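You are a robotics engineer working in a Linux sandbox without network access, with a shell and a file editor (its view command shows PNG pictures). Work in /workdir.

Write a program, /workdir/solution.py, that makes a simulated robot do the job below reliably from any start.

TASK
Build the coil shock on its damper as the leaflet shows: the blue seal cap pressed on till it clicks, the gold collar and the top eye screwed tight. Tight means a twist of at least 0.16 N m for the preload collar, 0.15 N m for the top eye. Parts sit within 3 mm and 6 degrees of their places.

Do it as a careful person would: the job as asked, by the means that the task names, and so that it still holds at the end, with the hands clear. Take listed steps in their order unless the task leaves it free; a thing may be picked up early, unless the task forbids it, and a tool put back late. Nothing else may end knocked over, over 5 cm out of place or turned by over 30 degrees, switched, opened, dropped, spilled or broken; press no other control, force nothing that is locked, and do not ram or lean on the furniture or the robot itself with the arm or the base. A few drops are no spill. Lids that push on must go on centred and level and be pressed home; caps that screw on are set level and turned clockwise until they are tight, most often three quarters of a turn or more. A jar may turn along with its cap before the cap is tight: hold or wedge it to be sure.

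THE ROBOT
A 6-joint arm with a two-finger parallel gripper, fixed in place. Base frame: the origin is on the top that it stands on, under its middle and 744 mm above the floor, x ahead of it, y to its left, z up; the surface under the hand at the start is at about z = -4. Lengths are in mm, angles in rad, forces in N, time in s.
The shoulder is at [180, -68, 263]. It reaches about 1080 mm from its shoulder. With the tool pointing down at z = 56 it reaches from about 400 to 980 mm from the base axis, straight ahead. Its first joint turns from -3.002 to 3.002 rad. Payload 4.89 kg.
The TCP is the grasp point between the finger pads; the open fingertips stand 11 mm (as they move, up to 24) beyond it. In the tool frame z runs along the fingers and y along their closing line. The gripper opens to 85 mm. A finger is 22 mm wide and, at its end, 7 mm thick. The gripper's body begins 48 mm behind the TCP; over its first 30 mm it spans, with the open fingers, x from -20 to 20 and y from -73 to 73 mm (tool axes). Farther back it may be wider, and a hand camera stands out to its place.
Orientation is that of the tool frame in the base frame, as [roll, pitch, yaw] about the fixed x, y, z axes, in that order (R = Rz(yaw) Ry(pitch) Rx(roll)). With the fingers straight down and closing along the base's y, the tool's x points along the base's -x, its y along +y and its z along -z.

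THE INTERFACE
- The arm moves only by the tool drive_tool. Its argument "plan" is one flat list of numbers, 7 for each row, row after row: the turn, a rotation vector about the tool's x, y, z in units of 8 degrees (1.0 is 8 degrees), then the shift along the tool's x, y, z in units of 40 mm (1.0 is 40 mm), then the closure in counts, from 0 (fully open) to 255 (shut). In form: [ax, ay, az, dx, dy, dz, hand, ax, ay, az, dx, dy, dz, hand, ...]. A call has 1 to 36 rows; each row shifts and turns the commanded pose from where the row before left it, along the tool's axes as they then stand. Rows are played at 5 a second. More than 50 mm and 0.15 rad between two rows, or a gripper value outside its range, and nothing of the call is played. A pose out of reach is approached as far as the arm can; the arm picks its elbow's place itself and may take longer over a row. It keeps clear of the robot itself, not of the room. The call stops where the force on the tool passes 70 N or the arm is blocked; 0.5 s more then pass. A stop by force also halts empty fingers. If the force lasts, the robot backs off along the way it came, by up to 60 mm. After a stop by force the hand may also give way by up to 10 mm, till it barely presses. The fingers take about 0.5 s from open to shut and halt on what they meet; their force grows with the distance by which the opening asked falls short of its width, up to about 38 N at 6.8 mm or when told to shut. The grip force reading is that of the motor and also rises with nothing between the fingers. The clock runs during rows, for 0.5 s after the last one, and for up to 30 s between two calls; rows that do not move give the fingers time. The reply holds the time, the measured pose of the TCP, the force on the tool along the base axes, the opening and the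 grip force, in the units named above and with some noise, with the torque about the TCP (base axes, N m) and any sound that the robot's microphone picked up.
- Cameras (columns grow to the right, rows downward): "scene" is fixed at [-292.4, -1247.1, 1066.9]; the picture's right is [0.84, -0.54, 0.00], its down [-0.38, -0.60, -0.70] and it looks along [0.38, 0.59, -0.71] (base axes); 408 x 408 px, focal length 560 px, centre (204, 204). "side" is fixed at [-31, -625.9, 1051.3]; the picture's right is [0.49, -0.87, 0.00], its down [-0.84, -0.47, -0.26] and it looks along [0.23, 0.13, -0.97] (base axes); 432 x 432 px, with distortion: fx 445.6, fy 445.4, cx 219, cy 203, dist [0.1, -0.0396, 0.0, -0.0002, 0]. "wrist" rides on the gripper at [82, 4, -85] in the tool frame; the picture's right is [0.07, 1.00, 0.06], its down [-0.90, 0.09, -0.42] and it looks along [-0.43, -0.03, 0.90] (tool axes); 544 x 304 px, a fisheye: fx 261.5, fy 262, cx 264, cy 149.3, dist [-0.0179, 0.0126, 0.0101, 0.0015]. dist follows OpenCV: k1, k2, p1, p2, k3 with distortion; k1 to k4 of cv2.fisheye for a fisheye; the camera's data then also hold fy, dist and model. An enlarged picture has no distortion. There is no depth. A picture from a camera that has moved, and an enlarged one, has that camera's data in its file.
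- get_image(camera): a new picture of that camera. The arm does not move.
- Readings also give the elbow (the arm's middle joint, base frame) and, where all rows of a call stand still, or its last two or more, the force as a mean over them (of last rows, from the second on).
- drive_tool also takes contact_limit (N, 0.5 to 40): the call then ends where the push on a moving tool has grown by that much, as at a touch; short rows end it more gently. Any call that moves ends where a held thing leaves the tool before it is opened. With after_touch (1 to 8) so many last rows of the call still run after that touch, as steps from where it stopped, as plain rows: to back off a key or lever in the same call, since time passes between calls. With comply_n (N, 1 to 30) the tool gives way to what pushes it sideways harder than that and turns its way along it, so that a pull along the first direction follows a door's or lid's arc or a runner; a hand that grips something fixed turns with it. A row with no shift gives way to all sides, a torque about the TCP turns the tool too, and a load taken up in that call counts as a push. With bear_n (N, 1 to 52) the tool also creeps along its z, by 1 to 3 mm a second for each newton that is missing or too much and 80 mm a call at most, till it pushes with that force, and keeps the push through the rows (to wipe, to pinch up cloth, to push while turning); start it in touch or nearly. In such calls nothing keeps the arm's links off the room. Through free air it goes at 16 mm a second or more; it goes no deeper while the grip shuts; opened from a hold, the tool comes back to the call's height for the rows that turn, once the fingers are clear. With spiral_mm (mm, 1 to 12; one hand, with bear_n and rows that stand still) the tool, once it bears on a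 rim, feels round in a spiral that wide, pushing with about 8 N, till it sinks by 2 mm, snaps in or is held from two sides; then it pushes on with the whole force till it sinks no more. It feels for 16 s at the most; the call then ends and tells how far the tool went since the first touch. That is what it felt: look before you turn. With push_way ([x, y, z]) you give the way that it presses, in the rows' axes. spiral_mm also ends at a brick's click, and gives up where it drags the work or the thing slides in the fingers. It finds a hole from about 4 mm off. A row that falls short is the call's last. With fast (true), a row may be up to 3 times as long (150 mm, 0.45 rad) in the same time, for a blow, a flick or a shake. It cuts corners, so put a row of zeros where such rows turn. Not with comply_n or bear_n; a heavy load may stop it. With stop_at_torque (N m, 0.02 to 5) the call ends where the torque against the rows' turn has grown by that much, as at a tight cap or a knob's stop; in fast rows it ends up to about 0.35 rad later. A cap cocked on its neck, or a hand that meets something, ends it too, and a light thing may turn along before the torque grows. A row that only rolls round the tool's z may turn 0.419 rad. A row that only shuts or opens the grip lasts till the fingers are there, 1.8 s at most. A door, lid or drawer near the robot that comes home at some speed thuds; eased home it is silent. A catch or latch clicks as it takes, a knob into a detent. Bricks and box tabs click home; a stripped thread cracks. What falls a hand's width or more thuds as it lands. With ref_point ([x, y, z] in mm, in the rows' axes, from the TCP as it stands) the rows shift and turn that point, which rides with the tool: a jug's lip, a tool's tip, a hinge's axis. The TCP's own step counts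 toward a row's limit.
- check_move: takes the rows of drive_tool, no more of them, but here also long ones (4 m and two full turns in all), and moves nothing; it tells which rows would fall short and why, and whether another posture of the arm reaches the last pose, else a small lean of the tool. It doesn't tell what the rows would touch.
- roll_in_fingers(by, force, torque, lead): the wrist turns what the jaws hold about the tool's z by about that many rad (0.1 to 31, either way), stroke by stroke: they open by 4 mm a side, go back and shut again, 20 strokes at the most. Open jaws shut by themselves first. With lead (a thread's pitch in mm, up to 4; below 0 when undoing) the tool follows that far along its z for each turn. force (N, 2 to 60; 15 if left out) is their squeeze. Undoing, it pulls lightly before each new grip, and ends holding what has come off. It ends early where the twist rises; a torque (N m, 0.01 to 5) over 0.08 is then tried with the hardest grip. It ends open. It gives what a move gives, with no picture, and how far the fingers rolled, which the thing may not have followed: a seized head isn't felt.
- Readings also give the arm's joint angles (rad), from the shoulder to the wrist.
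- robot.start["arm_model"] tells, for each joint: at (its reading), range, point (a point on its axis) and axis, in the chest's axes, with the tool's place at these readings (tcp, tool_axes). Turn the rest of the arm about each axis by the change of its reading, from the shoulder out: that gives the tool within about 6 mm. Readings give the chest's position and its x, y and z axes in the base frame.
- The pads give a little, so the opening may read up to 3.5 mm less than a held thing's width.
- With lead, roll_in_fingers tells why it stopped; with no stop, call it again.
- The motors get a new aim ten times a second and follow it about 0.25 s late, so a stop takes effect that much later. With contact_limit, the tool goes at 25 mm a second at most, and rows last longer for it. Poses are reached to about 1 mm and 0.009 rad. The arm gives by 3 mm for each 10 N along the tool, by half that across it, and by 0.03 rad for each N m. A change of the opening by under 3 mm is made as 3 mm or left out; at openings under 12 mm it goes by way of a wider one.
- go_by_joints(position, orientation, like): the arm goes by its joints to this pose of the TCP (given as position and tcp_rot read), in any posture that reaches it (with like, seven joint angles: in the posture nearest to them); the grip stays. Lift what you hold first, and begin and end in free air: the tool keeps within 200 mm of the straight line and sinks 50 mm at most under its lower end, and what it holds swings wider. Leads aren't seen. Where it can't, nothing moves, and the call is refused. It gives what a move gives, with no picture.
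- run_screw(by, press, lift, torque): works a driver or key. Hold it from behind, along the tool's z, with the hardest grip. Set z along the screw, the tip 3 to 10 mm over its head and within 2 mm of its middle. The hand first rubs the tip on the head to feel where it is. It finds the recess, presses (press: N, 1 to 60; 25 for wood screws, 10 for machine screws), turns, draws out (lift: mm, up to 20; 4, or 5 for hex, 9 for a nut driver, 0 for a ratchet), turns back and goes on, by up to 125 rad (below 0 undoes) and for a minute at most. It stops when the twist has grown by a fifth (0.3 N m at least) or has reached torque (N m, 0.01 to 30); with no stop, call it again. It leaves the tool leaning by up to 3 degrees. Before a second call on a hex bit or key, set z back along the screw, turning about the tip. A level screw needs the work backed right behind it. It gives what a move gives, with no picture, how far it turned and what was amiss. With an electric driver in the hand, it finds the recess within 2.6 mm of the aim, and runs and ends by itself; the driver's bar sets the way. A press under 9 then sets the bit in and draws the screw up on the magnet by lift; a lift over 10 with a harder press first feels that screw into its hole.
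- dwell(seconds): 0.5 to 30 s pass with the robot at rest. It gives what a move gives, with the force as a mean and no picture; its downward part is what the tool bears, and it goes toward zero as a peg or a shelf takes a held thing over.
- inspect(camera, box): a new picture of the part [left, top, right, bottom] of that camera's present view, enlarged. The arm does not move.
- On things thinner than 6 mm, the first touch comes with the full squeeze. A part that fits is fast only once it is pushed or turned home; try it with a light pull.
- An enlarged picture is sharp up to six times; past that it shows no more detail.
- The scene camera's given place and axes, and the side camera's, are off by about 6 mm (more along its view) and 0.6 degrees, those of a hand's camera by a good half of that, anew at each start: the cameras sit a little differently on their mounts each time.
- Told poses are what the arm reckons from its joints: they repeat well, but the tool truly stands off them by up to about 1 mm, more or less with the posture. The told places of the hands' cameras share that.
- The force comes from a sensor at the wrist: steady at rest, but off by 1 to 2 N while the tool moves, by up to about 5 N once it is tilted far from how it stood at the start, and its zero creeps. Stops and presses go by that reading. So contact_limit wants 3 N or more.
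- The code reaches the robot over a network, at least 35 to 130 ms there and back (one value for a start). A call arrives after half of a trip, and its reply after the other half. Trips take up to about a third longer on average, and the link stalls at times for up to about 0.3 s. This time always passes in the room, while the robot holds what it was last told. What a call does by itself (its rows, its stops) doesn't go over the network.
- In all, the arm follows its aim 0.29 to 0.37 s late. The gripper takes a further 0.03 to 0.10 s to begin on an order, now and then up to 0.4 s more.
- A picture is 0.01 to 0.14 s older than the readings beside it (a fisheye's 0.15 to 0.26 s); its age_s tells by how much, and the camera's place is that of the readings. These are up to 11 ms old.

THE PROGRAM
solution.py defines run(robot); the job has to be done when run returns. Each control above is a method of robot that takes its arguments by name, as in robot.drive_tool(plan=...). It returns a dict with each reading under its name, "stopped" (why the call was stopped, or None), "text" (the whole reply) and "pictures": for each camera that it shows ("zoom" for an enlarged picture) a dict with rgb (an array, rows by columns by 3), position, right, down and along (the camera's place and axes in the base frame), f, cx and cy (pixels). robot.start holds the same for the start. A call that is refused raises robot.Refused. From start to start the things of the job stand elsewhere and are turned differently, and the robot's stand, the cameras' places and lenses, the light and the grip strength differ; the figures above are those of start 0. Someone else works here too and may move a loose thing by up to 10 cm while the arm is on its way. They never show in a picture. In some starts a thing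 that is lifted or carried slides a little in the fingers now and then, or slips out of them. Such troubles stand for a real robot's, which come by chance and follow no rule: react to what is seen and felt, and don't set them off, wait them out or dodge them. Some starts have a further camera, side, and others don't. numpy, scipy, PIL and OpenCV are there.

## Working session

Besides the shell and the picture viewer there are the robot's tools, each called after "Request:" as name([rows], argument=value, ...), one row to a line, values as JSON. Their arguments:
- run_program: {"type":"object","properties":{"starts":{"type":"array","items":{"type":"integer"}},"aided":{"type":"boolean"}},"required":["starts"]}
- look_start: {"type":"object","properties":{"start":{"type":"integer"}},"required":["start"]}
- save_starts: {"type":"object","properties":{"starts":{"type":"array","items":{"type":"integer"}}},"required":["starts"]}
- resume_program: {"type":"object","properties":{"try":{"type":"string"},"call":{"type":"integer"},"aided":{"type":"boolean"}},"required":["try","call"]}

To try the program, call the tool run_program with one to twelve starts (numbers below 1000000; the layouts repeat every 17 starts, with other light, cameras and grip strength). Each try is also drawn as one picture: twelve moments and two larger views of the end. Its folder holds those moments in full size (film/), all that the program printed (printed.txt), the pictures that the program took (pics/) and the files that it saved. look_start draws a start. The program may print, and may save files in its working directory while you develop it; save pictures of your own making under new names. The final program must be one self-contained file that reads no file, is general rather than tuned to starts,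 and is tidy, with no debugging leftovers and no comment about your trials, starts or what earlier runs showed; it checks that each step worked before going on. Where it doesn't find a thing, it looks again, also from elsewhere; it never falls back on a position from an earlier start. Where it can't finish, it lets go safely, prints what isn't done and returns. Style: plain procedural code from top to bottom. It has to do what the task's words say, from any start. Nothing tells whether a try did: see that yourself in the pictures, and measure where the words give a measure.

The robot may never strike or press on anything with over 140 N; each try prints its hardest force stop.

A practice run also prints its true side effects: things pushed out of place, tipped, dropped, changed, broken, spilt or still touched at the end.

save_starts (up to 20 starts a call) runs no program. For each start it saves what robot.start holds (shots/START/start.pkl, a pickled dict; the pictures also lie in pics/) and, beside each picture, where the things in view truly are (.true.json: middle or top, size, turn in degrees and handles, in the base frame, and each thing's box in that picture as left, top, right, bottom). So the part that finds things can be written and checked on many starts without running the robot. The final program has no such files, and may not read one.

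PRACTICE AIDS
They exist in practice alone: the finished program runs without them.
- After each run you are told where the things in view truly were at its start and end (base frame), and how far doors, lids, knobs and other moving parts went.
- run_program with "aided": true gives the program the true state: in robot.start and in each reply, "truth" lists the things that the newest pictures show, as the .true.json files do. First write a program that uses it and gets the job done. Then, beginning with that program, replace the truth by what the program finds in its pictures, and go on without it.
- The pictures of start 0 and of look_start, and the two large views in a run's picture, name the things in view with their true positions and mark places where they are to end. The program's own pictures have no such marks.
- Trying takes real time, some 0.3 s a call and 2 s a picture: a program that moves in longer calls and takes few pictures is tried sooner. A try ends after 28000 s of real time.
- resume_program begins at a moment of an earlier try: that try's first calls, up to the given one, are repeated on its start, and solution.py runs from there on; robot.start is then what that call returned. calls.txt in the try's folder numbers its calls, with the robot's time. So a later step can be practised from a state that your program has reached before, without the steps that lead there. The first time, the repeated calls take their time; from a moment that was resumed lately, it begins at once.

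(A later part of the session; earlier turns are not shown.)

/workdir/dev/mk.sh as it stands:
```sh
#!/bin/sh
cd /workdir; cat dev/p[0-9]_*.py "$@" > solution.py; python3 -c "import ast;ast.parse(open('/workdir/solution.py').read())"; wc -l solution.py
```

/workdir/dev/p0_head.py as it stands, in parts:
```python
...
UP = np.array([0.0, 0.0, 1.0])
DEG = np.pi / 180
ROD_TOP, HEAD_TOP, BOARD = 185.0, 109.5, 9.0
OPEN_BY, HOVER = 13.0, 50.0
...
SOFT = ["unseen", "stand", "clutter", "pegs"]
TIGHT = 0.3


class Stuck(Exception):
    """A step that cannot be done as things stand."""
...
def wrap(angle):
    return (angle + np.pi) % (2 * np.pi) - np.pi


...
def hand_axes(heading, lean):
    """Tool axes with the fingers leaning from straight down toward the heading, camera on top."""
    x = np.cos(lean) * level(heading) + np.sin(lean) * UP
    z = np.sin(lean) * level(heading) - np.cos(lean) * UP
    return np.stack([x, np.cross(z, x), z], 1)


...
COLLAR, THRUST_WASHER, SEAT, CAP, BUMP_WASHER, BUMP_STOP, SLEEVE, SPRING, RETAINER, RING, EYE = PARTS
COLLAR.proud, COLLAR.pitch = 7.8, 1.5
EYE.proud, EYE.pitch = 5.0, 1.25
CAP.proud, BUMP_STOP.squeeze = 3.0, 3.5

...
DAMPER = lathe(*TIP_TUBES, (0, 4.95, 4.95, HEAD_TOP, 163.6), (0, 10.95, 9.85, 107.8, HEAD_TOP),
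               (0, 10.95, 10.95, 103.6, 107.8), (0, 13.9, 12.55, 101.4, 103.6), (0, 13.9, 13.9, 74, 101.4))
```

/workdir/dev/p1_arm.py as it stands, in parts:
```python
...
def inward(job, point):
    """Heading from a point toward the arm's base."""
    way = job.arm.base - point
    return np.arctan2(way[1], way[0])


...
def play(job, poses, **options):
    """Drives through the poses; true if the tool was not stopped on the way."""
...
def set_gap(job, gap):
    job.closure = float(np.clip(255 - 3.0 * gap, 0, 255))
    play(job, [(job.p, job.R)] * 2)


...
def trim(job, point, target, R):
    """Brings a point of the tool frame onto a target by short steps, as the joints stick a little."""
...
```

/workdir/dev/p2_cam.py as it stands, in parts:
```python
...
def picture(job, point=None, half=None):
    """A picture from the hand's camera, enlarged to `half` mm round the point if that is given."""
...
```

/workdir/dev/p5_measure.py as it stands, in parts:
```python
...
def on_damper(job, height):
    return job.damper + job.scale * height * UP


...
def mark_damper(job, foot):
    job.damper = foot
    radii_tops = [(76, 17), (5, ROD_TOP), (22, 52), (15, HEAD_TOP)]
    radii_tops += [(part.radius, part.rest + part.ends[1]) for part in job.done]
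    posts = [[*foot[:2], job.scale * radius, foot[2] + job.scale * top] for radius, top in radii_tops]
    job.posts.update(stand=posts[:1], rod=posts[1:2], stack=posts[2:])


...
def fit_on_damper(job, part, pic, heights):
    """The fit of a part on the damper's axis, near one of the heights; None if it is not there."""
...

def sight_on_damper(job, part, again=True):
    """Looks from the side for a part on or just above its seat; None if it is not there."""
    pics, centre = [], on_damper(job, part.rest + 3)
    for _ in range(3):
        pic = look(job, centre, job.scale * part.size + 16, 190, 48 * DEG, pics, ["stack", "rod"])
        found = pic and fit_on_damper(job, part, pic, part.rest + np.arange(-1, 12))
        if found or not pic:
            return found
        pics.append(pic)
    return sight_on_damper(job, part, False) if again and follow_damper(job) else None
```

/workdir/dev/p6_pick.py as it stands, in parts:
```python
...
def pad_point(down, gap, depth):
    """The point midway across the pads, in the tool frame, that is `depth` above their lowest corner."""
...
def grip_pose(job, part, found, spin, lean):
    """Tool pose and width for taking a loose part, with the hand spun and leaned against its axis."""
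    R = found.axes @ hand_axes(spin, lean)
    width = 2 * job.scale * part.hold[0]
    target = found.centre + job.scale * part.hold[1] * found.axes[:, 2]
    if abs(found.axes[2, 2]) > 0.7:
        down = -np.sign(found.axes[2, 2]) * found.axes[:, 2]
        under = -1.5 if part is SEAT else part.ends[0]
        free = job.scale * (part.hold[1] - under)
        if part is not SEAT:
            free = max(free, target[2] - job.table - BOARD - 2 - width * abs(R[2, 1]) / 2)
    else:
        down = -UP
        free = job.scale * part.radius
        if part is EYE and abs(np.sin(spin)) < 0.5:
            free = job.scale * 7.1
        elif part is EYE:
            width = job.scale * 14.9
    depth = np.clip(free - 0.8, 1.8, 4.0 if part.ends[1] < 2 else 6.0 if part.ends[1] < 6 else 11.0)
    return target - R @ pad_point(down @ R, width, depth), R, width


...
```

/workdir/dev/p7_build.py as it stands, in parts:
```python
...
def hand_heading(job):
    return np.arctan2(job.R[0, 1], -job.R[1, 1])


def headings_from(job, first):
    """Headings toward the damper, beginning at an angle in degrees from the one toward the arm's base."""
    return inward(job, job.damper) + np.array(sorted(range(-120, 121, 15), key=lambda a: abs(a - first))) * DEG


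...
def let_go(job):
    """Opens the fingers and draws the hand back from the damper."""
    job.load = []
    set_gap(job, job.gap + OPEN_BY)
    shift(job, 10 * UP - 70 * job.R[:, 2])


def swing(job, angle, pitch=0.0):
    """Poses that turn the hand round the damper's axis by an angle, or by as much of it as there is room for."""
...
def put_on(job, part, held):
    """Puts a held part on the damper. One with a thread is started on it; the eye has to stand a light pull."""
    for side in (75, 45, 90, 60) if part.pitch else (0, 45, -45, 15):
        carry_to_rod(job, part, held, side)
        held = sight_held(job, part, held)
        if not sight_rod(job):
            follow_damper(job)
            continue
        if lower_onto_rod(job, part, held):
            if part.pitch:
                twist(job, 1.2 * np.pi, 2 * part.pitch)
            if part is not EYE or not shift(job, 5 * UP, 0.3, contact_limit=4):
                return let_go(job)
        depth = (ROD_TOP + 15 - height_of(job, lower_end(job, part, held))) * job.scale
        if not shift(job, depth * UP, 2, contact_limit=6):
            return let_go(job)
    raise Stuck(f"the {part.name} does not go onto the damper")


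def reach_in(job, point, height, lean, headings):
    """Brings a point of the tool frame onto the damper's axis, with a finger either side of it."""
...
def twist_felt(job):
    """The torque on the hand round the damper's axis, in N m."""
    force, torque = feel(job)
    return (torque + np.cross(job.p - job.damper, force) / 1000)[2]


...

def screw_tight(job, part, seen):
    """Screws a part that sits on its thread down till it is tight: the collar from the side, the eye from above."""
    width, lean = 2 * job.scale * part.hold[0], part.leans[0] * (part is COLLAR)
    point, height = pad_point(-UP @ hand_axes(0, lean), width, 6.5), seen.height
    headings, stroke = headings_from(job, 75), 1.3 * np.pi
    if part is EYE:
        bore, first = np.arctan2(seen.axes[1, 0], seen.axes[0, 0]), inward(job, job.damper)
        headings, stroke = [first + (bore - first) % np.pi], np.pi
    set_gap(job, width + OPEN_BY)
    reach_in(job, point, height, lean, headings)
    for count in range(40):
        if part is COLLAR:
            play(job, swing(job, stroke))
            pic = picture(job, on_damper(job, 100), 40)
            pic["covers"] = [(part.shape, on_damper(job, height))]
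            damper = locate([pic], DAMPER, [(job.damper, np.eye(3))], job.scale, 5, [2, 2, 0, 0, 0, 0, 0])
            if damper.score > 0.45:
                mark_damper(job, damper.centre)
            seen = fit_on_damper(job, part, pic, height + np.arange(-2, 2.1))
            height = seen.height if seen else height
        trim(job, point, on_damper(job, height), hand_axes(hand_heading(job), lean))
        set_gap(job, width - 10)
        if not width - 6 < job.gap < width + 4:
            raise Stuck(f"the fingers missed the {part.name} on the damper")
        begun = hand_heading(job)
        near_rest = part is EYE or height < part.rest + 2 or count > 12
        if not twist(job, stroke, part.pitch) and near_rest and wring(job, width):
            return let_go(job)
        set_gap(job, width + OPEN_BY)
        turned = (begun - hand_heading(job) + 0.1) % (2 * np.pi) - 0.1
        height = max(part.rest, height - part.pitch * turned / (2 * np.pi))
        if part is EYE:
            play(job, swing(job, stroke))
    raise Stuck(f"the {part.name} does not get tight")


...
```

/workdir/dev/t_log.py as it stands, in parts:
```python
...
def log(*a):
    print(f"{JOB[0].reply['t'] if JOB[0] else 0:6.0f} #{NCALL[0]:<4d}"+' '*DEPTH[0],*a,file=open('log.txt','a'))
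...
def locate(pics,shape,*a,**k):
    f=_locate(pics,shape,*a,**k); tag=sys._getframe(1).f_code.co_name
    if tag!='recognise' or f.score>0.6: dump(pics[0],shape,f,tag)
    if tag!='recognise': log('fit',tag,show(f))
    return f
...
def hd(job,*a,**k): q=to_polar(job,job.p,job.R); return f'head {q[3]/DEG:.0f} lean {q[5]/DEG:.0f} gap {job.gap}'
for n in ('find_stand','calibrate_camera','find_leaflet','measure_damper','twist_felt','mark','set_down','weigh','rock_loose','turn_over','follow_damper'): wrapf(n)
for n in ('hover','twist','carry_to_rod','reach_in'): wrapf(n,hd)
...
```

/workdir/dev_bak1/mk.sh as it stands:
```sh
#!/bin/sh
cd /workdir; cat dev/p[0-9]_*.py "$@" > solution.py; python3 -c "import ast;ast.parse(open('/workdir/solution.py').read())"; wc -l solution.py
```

```bash
cd /workdir && cat > dev/L.sh <<'E'
#!/bin/sh
# usage: L.sh run from to
sed -n "${2:-1},${3:-\$}p" /workdir/runs/$1/log.txt | grep -v " is \| mark \| fit \|{$\|force on the tool changed\|torque grew" | sed 's/\[ */[/g;s/  */ /g;s/-0\.0\([],]\)/0\1/g;s/\.0\([],]\)/\1/g;s/the tool went since the first touch/went/' | awk '/twist_felt/{printf "%s ",$NF;next}{print}' | cut -c1-${W:-170}
E
chmod +x dev/L.sh; dev/L.sh 031_start41
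```

```text
 1100 #1 === INSTALL 8 spring retainer real 1 cpu 0
 1105 #5 } examine -> <[519.6 -600. 12.6] ax[0, 0, 1] score=0.89 merit=1.00 f001> TRUE [519, -600, 13] yaw -106.0 tilt 0
 1107 #7 hover spring retainer <[519.6 -600. 12.6] ax[0, 0, 1] score=0.89 merit=1.00 f001> -> [.. 0.54 0.38] head -6 lean 22 gap 84.9
 1125 #22 weigh -> 1.75 
 1132 #26 rock_loose spring retainer <[-4.2 0. 20.2] ax[0.37, 0, -0.93]> -> None 
 1134 #28 } free_hand -> None head -6 lean 22 gap 62.3
 1138 #32 } examine -> <[519.9 -599.8 13.4] ax[0, 0, 1] score=0.90 merit=1.02 f003> TRUE [520, -599, 14] yaw -105.0 tilt 3
 1140 #34 hover spring retainer <[519.9 -599.8 13.4] ax[0, 0, 1] score=0.90 merit=1.02 f003> -> [.. 2.24 0.38] head 1 lean 22 gap 85.2
 1158 #50 weigh -> 1.95 
 1165 #54 rock_loose spring retainer <[-3.7 -0. 20.8] ax[0.37, 0, -0.93]> -> None 
 1168 #56 } free_hand -> None head 1 lean 22 gap 63.2
 1171 #60 } examine -> <[520.5 -599.7 14. ] ax[0, 0, 1] score=0.89 merit=1.02 f005> TRUE [520, -599, 14] yaw -105.0 tilt 3
 1173 #62 hover spring retainer <[520.5 -599.7 14. ] ax[0, 0, 1] score=0.89 merit=1.02 f005> -> [.. -0.26 0.38] head -7 lean 22 gap 85.2
 1187 #74 weigh -> 2.05 
 1195 #78 rock_loose spring retainer <[-3.8 0. 20.7] ax[0.37, 0, -0.93]> -> None 
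 1197 #80 } free_hand -> None head -7 lean 22 gap 62.3
 1200 #84 } examine -> <[520.8 -598.5 14.3] ax[-0.04, 0.12, 0.99] score=0.91 merit=1.02 f007> TRUE [520, -598, 15] yaw -103.0 tilt 6
 1203 #86 hover spring retainer <[520.8 -598.5 14.3] ax[-0.04, 0.12, 0.99] score=0.91 merit=1.02 f007> -> [.. 0.30 0.38] head -19 lean 14 gap 85.2
 1217 #98 weigh -> -0.25 
 1218 #99 } pick_up -> <[-3.9 -0. 20.8] ax[0.37, 0.01, -0.93]> head -19 lean 15 gap 48.0
 1221 #101 carry_to_rod spring retainer <[-3.9 -0. 20.8] ax[0.37, 0.01, -0.93]> 0 -> None head 0 lean 21 gap 48.0
 1221 #102 } sight_held -> <[-3.8 0. 20.8] ax[0.37, 0.01, -0.93] score=0.85 f009> head 0 lean 21 gap 48.0
 1221 #103 sight_rod -> True [330. -375.5 -10.8]
 1224 #105 sink [-5.6 -0. 25.1] 189 4 5 -> True [0.3 -0.1] z 189.1
 1228 #107 sink [-5.6 -0. 25.1] 181.00 0.60 -> True [0.1 -0.2] z 182.0
 1230 #108 sink [-5.6 -0. 25.1] 164.90 4 5 -> True [-0.1 0. ] z 164.5
 1234 #110 sink [-5.6 -0. 25.1] 156.90 0.60 -> False [-0. 0.3] z 160.0
 1234 #110 } lower_onto_rod -> True landed 1.1 F [0.7, 0.8, 1.2]
 1240 #116 } sight_on_damper -> <[329.6 -375. 162. ] ax[-0.01, 0.02, 1] score=0.86 height=163.40 f012> TRUE [330, -375, 162] yaw -89.0 tilt 2
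 1240 #116 === INSTALL 9 rebound ring real 117 cpu 5
 1244 #120 } examine -> <[396.9 -212.3 4.7] ax[0, 0, 1] score=0.70 merit=0.85 f013> TRUE [396, -212, 4] yaw -59.0 tilt 0
 1246 #122 hover rebound ring <[396.9 -212.3 4.7] ax[0, 0, 1] score=0.70 merit=0.85 f013> -> [.. 2.63 0.38] head 3 lean 22 gap 85.2
 1264 #137 } pick_up -> <[-4.7 -0. 22.4] ax[0.37, 0, -0.93]> head 3 lean 22 gap 27.3
 1268 #139 carry_to_rod rebound ring <[-4.7 -0. 22.4] ax[0.37, 0, -0.93]> 0 -> None head 0 lean 22 gap 27.3
 1268 #140 } sight_held -> <[-5. 0. 22.2] ax[0.37, 0, -0.93] score=0.64 f015> head 0 lean 22 gap 27.3
 1268 #141 sight_rod -> True [330.3 -375.4 -10.8]
 1275 #147 sink [-6.7 0. 26.5] 189 4 5 -> True [0. 0.6] z 189.1
 1282 #152 sink [-6.7 0. 26.5] 181.00 0.60 -> True [-0.2 -0.2] z 180.6
 1284 #153 sink [-6.7 0. 26.5] 173.90 4 5 -> True [-0.9 -0. ] z 174.0
 1293 #160 sink [-6.7 0. 26.5] 165.90 0.60 -> False [-0.4 -0. ] z 168.8
 1293 #160 } lower_onto_rod -> True landed 0.9 F [1.1, 1.3, 1]
 1299 #166 } sight_on_damper -> <[330. -375.5 172.3] ax[-0.01, 0.01, 1] score=0.57 height=173.19 f018> TRUE [330, -375, 172] yaw -75.0 tilt 2
 1299 #166 === INSTALL 10 top eye real 178 cpu 7
 1304 #170 } examine -> <[419.5 -585. 9. ] ax[0.94, -0.31, -0.13] score=0.81 merit=0.90 f019> TRUE [414, -583, 10] yaw 73.0 tilt 98
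 1309 #172 hover top eye <[419.5 -585. 9. ] ax[0.94, -0.31, -0.13] score=0.81 merit=0.90 f019> -> [.. 0.00 1.05] head -139 lean -38 gap 85.2
 1329 #188 } pick_up -> <[5.7 -0. 19. ] ax[0.87, 0, -0.5]> head -139 lean -38 gap 26.0
 1338 #191 carry_to_rod top eye <[5.7 -0. 19. ] ax[0.87, 0, -0.5]> 75 -> None head 66 lean 60 gap 26.0
 1338 #192 } sight_held -> <[5.4 0.3 18.8] ax[0.87, 0, -0.5] score=0.70 f021> head 66 lean 60 gap 26.0
 1338 #193 sight_rod -> True [330.6 -375. -10.8]
 1343 #197 sink [-15.7 0.3 31. ] 187.70 4 5 -> True [-0.3 -0.3] z 187.8
 1347 #200 sink [-15.7 0.3 31. ] 177.20 0.60 -> False [-0.3 0.1] z 181.9
 1347 #200 } lower_onto_rod -> True landed 0.2 F [1.1, -1.5, -0.3]
 1350 #202 twist 3.77 2.50 -> False head 38 lean 60 gap 26.0
 1358 #209 } sight_on_damper -> <[330.2 -375.4 205.6] ax[-0.01, 0, 1] score=0.79 height=204.64 f024> TRUE [330, -375, 200] yaw -104.0 tilt 0
 1374 #219 reach_in [-0. 0. 17.3] 204.64 0.00 [2.90] -> None head 40 lean -0 gap 38.8
 1388 #226 twist 3.14 1.25 -> True head -140 lean -0 gap 26.0
 1408 #235 twist 3.14 1.25 -> True head -140 lean -1 gap 26.0
 1427 #242 twist 3.14 1.25 -> True head -140 lean 0 gap 26.0
 1447 #251 twist 3.14 1.25 -> True head -140 lean -0 gap 26.0
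 1469 #262 twist 3.14 1.25 -> True head -140 lean -0 gap 26.0
 1492 #274 twist 3.14 1.25 -> True head -140 lean -0 gap 26.0
 1512 #282 twist 3.14 1.25 -> True head -140 lean -0 gap 26.0
 1525 #288 twist 3.14 1.25 -> False head -49 lean -0 gap 26.0
0.02 0.13 0.14 0.17 0.18 0.21 0.25 0.27 0.28 0.28 0.26 0.28 0.36  1553 #328 } wring -> True head -66 lean -0 gap 39.7
 1556 #330 } screw_tight -> None head -66 lean -0 gap 52.7
 1559 #333 } sight_on_damper -> <[330.2 -374.7 200.2] ax[0, 0.01, 1] score=0.73 height=199.54 f025> TRUE [330, -375, 195] yaw -25.0 tilt 0
 1562 #336 } sight_on_damper -> <[330.2 -375. 200.2] ax[0, 0, 1] score=0.73 height=199.51 f026> TRUE [330, -375, 195] yaw -25.0 tilt 0
 1582 #346 reach_in [-0. 0. 17.3] 199.51 0.00 [4.30] -> None head 121 lean -0 gap 39.7
 1591 #355 twist 3.14 1.25 -> False head 119 lean -0 gap 26.0
0.01 0.27 0.34 0.29 0.32 0.34 0.35 0.34 0.34 0.34 0.32 0.33 0.33 0.32 0.33 0.33 0.29 0.30 0.30 0.30 0.29  1635 #419 } wring -> False head 89 lean -0 gap 38.8
 1642 #426 twist 3.14 1.25 -> False head 149 lean 1 gap 29.1
0.02 0.29 0.28 0.27 0.25 0.25 0.25 0.24 0.23 0.20 0.19 0.15 0.13 0.10 0.08 0.06 0.04 0.01 -0.02 -0.02 -0.05  1686 #490 } wring -> False head 119 lean 1 gap 39.7
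 1691 #496 twist 3.14 1.25 -> False head 152 lean 1 gap 28.8
0.02 0.31 0.32 0.29 0.30 0.29 0.29 0.29 0.26 0.25 0.24 0.22 0.21 0.19 0.18 0.14 0.12 0.10 0.09 0.06 0.02  1735 #560 } wring -> False head 122 lean 1 gap 39.1
 1743 #569 twist 3.14 1.25 -> False head 148 lean -0 gap 28.8
0.02 0.33 0.31 0.29 0.30 0.30 0.29 0.27 0.25 0.23 0.22 0.21 0.19 0.17 0.15 0.11 0.10 0.07 0.05 0.03 0.02  1786 #633 } wring -> False head 119 lean -0 gap 39.1
 1797 #644 twist 3.14 1.25 -> False head 152 lean 0 gap 27.9
0.01 0.37 0.35 0.34 0.35 0.31 0.32 0.33 0.32 0.30 0.29 0.28 0.26 0.26 0.23 0.22 0.19 0.17 0.13 0.12 0.10  1841 #708 } wring -> False head 122 lean 0 gap 38.8
 1850 #718 twist 3.14 1.25 -> False head 148 lean -0 gap 28.5
-0.00 0.38 0.37 0.33 0.34 0.33 0.33 0.33 0.30 0.30 0.28 0.27 0.26 0.25 0.22 0.19 0.17 0.14 0.13 0.10 0.07  1894 #782 } wring -> False head 119 lean 0 gap 38.8
 1902 #791 twist 3.14 1.25 -> False head 152 lean 0 gap 27.3
0.02 0.43 0.45 0.40 0.38 0.37 0.37 0.37 0.35 0.35 0.33 0.32 0.32 0.32 0.30 0.27 0.26 0.24 0.20 0.20 0.18  1946 #855 } wring -> False head 122 lean 0 gap 39.1
 1953 #863 twist 3.14 1.25 -> False head 148 lean 0 gap 27.3
0.02 0.44 0.42 0.39 0.40 0.39 0.39 0.36 0.37 0.36 0.33 0.33 0.32 0.31 0.29 0.27 0.24 0.22 0.21 0.18 0.13  1997 #927 } wring -> False head 118 lean 0 gap 39.1
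 2009 #939 twist 3.14 1.25 -> False head 152 lean 0 gap 26.0
0.01 0.53 0.44 0.43 0.44 0.44 0.45 0.42 0.42 0.43 0.42 0.37 0.37 0.36 0.36 0.35 0.34 0.32 0.31 0.29 0.26  2054 #1003 } wring -> False head 121 lean 0 gap 39.1
 2066 #1015 twist 3.14 1.25 -> False head 148 lean -0 gap 26.0
0.01 0.42 0.47 0.44 0.47 0.45 0.44 0.41 0.45 0.45 0.42 0.40 0.39 0.37 0.38 0.36 0.34 0.31 0.27 0.26 0.25  2110 #1079 } wring -> False head 117 lean 0 gap 39.1
 2119 #1088 twist 3.14 1.25 -> False head 152 lean -0 gap 23.9
0.02 0.56 0.56 0.55 0.53 0.51 0.50 0.51 0.49 0.47 0.52 0.45 0.46 0.46 0.45 0.43 0.43 0.40 0.40 0.37 0.38  2165 #1152 } wring -> False head 121 lean -0 gap 38.8
 2176 #1164 twist 3.14 1.25 -> False head 147 lean 0 gap 23.9
0.01 0.54 0.55 0.53 0.52 0.52 0.50 0.49 0.51 0.51 0.47 0.47 0.46 0.47 0.45 0.47 0.43 0.40 0.39 0.38 0.37  2223 #1228 } wring -> False head 116 lean 0 gap 38.8
 2233 #1238 twist 3.14 1.25 -> False head 148 lean 0 gap 22.3
0.01 0.42 0.43 0.45 0.53 0.55 0.56 0.51 0.52 0.52 0.52 0.51 0.49 0.48 0.49 0.48 0.47 0.46 0.45 0.42 0.41  2278 #1302 } wring -> False head 117 lean 0 gap 39.1
 2288 #1312 twist 3.14 1.25 -> False head 148 lean 0 gap 20.8
0.00 0.44 0.47 0.42 0.45 0.43 0.46 0.47 0.48 0.52 0.57 0.57 0.50 0.58 0.58 0.57 0.54 0.49 0.49 0.50 0.31  2335 #1376 } wring -> False head 118 lean 0 gap 39.1
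```

```bash
cd /workdir; dev/L.sh 026_start35 93 280 | grep "twist\|wring" | cut -c1-150; dev/L.sh 026_start36 83 138 | grep "twist\|wring\|sight_on"| cut -c1-150;  dev/L.sh 026_start41 97 193 | grep "wring"| cut -c1-150; grep "fit_on_damper" runs/026_start35/log.txt | head -12 | awk '{print $1,$(NF-5),$(NF-1)}' | tr '\n' ';'; dev/L.sh 026_start35 545 | grep "twist\|wring\|sight_on" | cut -c1-150
```

```text
 278 #145 twist preload collar 3.77 3.00 -> True head -110 lean 58 gap 48.0
 330 #187 twist preload collar 4.08 1.50 -> True head -98 lean 58 gap 48.4
 353 #200 twist preload collar 4.08 1.50 -> False head 0 lean 58 gap 47.6
0.45 0.39 0.42 0.37 0.35 0.38 0.48 0.41 0.47 0.45 0.37 0.47 0.39 0.45 0.42 0.39 0.47 0.44 0.38 0.43 0.50  397 #264 } wring -> False head -29 lean 58 g
 421 #281 twist preload collar 4.08 1.50 -> False head 6 lean 58 gap 49.2
0.36 0.47 0.43 0.44 0.39 0.37 0.33 0.36 0.43 0.45 0.38 0.46 0.49 0.41 0.35 0.39 0.44 0.49 0.45 0.46 0.43  466 #345 } wring -> False head -23 lean 58 g
 488 #361 twist preload collar 4.08 1.50 -> False head 1 lean 58 gap 48.0
0.36 0.37 0.35 0.43 0.50 0.46 0.43 0.36 0.45 0.52 0.42 0.42 0.50 0.51 0.40 0.41 0.43 0.34 0.42 0.45 0.41  534 #425 } wring -> False head -28 lean 58 g
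 556 #441 twist preload collar 4.08 1.50 -> False head 32 lean 58 gap 49.2
0.19 0.18 0.21 0.23 0.18 0.20 0.15 0.27 0.28 0.30 0.23 0.29 0.29 0.34 0.28 0.33 0.27 0.31 0.36 0.30 0.33  601 #505 } wring -> False head 2 lean 58 gap
 616 #516 twist preload collar 4.08 1.50 -> False head 31 lean 58 gap 48.4
0.21 0.14 0.22 0.23 0.20 0.22 0.25 0.25 0.14 0.22 0.23 0.27 0.25 0.31 0.48 0.37 0.36 0.39 0.41 0.42 0.34  661 #580 } wring -> False head 1 lean 58 gap
 684 #597 twist preload collar 4.08 1.50 -> False head 8 lean 58 gap 48.8
0.30 0.50 0.55 0.50 0.49 0.51 0.59 0.61  702 #622 } wring -> True head -2 lean 58 gap 61.6
 210 #131 twist preload collar 3.77 3.00 -> True head -141 lean 58 gap 49.3
 216 #137 } sight_on_damper -> <[413.2 -389.6 79.2] ax[0, 0, 1] score=0.68 height=77.43 f026> TRUE [414, -389, 78] yaw -34.0 tilt 0
 253 #157 twist preload collar 4.08 1.50 -> True head -85 lean 58 gap 47.5
 282 #174 twist preload collar 4.08 1.50 -> True head -84 lean 58 gap 48.0
 310 #189 twist preload collar 4.08 1.50 -> True head -84 lean 58 gap 48.0
 343 #208 twist preload collar 4.08 1.50 -> True head -84 lean 58 gap 48.4
 371 #224 twist preload collar 4.08 1.50 -> True head -84 lean 58 gap 49.3
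 396 #238 twist preload collar 4.08 1.50 -> False head 13 lean 58 gap 48.4
-0.32 0.25  402 #245 } wring -> True head 12 lean 58 gap 61.2
 406 #250 } sight_on_damper -> <[412. -389. 73.7] ax[0, -0.01, 1] score=0.58 height=71.88 f039> TRUE [412, -389, 73] yaw 105.0 tilt 0
0.00 -0.04 -0.06 -0.01 -0.09 0.03 -0.03 -0.02 0.04 0.09 0.05 0.00 -0.07 -0.03 -0.04 0.12 0.06 0.09 0.13 0.10 0.15  522 #488 } wring -> False head 26 l
-0.39 0.49  574 #523 } wring -> True head 83 lean 58 gap 65.7
284 68.8] score=0.72;307 68.8] score=0.74;339 67.4] score=0.73;404 66.9] score=0.72;472 66.4] score=0.70;541 66.5] score=0.71;606 64.7] score=0.73;667 65.2] score=0.71;707 64.5] score=0.72;751 70.1] score=0.84;814 76.3] score=0.85;875 100.7] score=0.80; 1362 #1120 twist top eye 3.77 2.50 -> False head 39 lean 60 gap 24.4
 1367 #1126 } sight_on_damper -> <[252.1 -469.1 195.4] ax[-0.01, 0.01, 1] score=0.79 height=204.13 f112> TRUE [252, -469, 189] yaw -118.0 tilt 0
 1391 #1137 twist top eye 3.14 1.25 -> True head -141 lean -0 gap 24.4
 1416 #1149 twist top eye 3.14 1.25 -> True head -140 lean -0 gap 24.4
 1440 #1161 twist top eye 3.14 1.25 -> True head -140 lean 0 gap 24.4
 1458 #1168 twist top eye 3.14 1.25 -> True head -140 lean 0 gap 24.4
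 1482 #1179 twist top eye 3.14 1.25 -> True head -140 lean 0 gap 24.4
 1502 #1188 twist top eye 3.14 1.25 -> True head -140 lean 0 gap 24.4
 1521 #1200 twist top eye 3.14 1.25 -> False head -47 lean -0 gap 24.4
-0.00 0.09 0.11 0.14 0.13 0.17 0.19 0.21 0.25 0.25 0.26 0.25 0.29 0.33  1552 #1243 } wring -> True head -66 lean -1 gap 37.6
 1558 #1248 } sight_on_damper -> <[252. -469.2 191.4] ax[0, 0.01, 1] score=0.74 height=200.07 f113> TRUE [252, -469, 185] yaw 139.0 tilt 0
```

```bash
cd /workdir && cat > dev/ed.py <<'E'
def sub(f,a,b,n=1):
    s=open(f'/workdir/dev/{f}.py').read(); assert s.count(a)>=1,(f,a); assert n==0 or s.count(a)==n,(f,a,s.count(a)); open(f'/workdir/dev/{f}.py','w').write(s.replace(a,b))
def func(f,name,text):
    s=open(f'/workdir/dev/{f}.py').read(); i=s.index(f'def {name}('); j=s.find('\n\n\n',i); j=len(s.rstrip('\n')) if j<0 else j
    open(f'/workdir/dev/{f}.py','w').write(s[:i]+text.strip('\n')+s[j:])
E
python3 - <<'E'
exec(open('/workdir/dev/ed.py').read())
func('p7_build','twist','''
def twist(job, angle, pitch, limit):
    """Turns the gripped part clockwise; false if the torque grew by a limit on the way.

    The torque reading of a leaning hand drifts as it goes round, so that turns in short stretches.
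    """
    poses = swing(job, -angle, pitch)
    rows = 36 if job.R[2, 2] < -0.99 else 6
    return all(play(job, poses[i:i + rows], stop_at_torque=limit) for i in range(0, len(poses), rows))
''')
func('p7_build','wring','''
def wring(job, part, width):
    """Grips and turns by small steps till the part resists, then opens; gives the twist that it withstood.

    That is told by the torque that goes as the fingers open, as the reading is steady only at rest.
    """
    opening, zero = job.gap, twist_felt(job)
    set_gap(job, width - 10)
    for step in range(20):
        play(job, swing(job, -1.5 * DEG))
        loaded = twist_felt(job)
        if loaded - zero > part.tight + 0.06 or step > 2 and loaded - zero < 0.08:
            break
    set_gap(job, opening)
    return loaded - twist_felt(job)
''')
func('p7_build','screw_tight','''
def screw_tight(job, part, seen):
    """Screws a part that sits on its thread down till it is tight: the collar from the side, the eye from above."""
    width, lean = 2 * job.scale * part.hold[0], part.leans[0]
    opening, height = width + OPEN_BY, seen.height
    headings, stroke = headings_from(job, 75), 1.3 * np.pi
    if part is EYE:
        across, first = np.arctan2(seen.axes[1, 1], seen.axes[0, 1]), inward(job, job.damper)
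        headings, stroke = [first + (across - first) % np.pi], np.pi
        width, lean = job.scale * EYE_WIDTH, 0
    point = pad_point(-UP @ hand_axes(0, lean), width, 6.5)
    set_gap(job, opening)
    reach_in(job, point, height, lean, headings)
    for count in range(40):
        if part is COLLAR:
            play(job, swing(job, stroke))
            height = sight_collar(job, height)
        trim(job, point, on_damper(job, height), hand_axes(hand_heading(job), lean))
        set_gap(job, width - 10)
        if not width - 6 < job.gap < width + 5:
            raise Stuck(f"the fingers missed the {part.name} on the damper")
        begun = hand_heading(job)
        resists = not twist(job, stroke, part.pitch, part.tight - 0.03)
        set_gap(job, opening)
        if resists and (height < part.rest + 3 or count > 8):
            if all(wring(job, part, width) > part.tight for _ in range(2)):
                return let_go(job)
        turned = (begun - hand_heading(job) + 0.1) % (2 * np.pi) - 0.1
        height = max(part.rest, height - part.pitch * turned / (2 * np.pi))
        if part is EYE and wrap(hand_heading(job) - first + np.pi / 2) < np.pi / 2:
            play(job, swing(job, stroke))
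    raise Stuck(f"the {part.name} does not get tight")
''')
sub('p7_build','twist(job, 1.2 * np.pi, 2 * part.pitch)','twist(job, 1.2 * np.pi, 2 * part.pitch, 0.5)')
sub('p5_measure','def sight_on_damper(','''def sight_collar(job, height):
    """The height of the collar between the open fingers; corrects the damper's place too, as the stand may creep."""
    pic = picture(job, on_damper(job, 100), 40)
    pic["covers"] = [(COLLAR.shape, on_damper(job, height))]
    damper = locate([pic], DAMPER, [(job.damper, np.eye(3))], job.scale, 5, [2, 2, 0, 0, 0, 0, 0])
    if damper.score > 0.45:
        mark_damper(job, damper.centre)
    seen = fit_on_damper(job, COLLAR, pic, height + np.arange(-2, 2.1))
    return seen.height if seen else height


def sight_on_damper(''')
sub('p0_head','TIGHT = 0.3\n','')
sub('p0_head','ROD_TOP, HEAD_TOP, BOARD = 185.0, 109.5, 9.0','ROD_TOP, HEAD_TOP, BOARD, EYE_WIDTH = 185.0, 109.5, 9.0, 14.9')
sub('p6_pick','job.scale * 14.9','job.scale * EYE_WIDTH')
sub('p0_head','''COLLAR.proud, COLLAR.pitch = 7.8, 1.5
EYE.proud, EYE.pitch = 5.0, 1.25
''','''# tight is the twist in N m that a part has to withstand: what is asked for, and a margin for the sensor.
COLLAR.proud, COLLAR.pitch, COLLAR.tight = 7.8, 1.5, 0.31
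EYE.proud, EYE.pitch, EYE.tight = 5.0, 1.25, 0.24
''')
sub('t_log',"'twist_felt',","'twist_felt','sight_collar',")
E
dev/mk.sh dev/t_log.py
```

```text
1596 solution.py
```

```bash
cd /workdir && python3 - <<'E'
exec(open('/workdir/dev/ed.py').read())
sub('p7_build',"seen.axes[0, 1]), inward(job, job.damper)\n","seen.axes[0, 1]), inward(job, job.damper) - 40 * DEG\n")
sub('p7_build',"wrap(hand_heading(job) - first + np.pi / 2) < np.pi / 2","wrap(hand_heading(job) - first) < 0")
E
dev/mk.sh dev/t_log.py
```

```text
1596 solution.py
```

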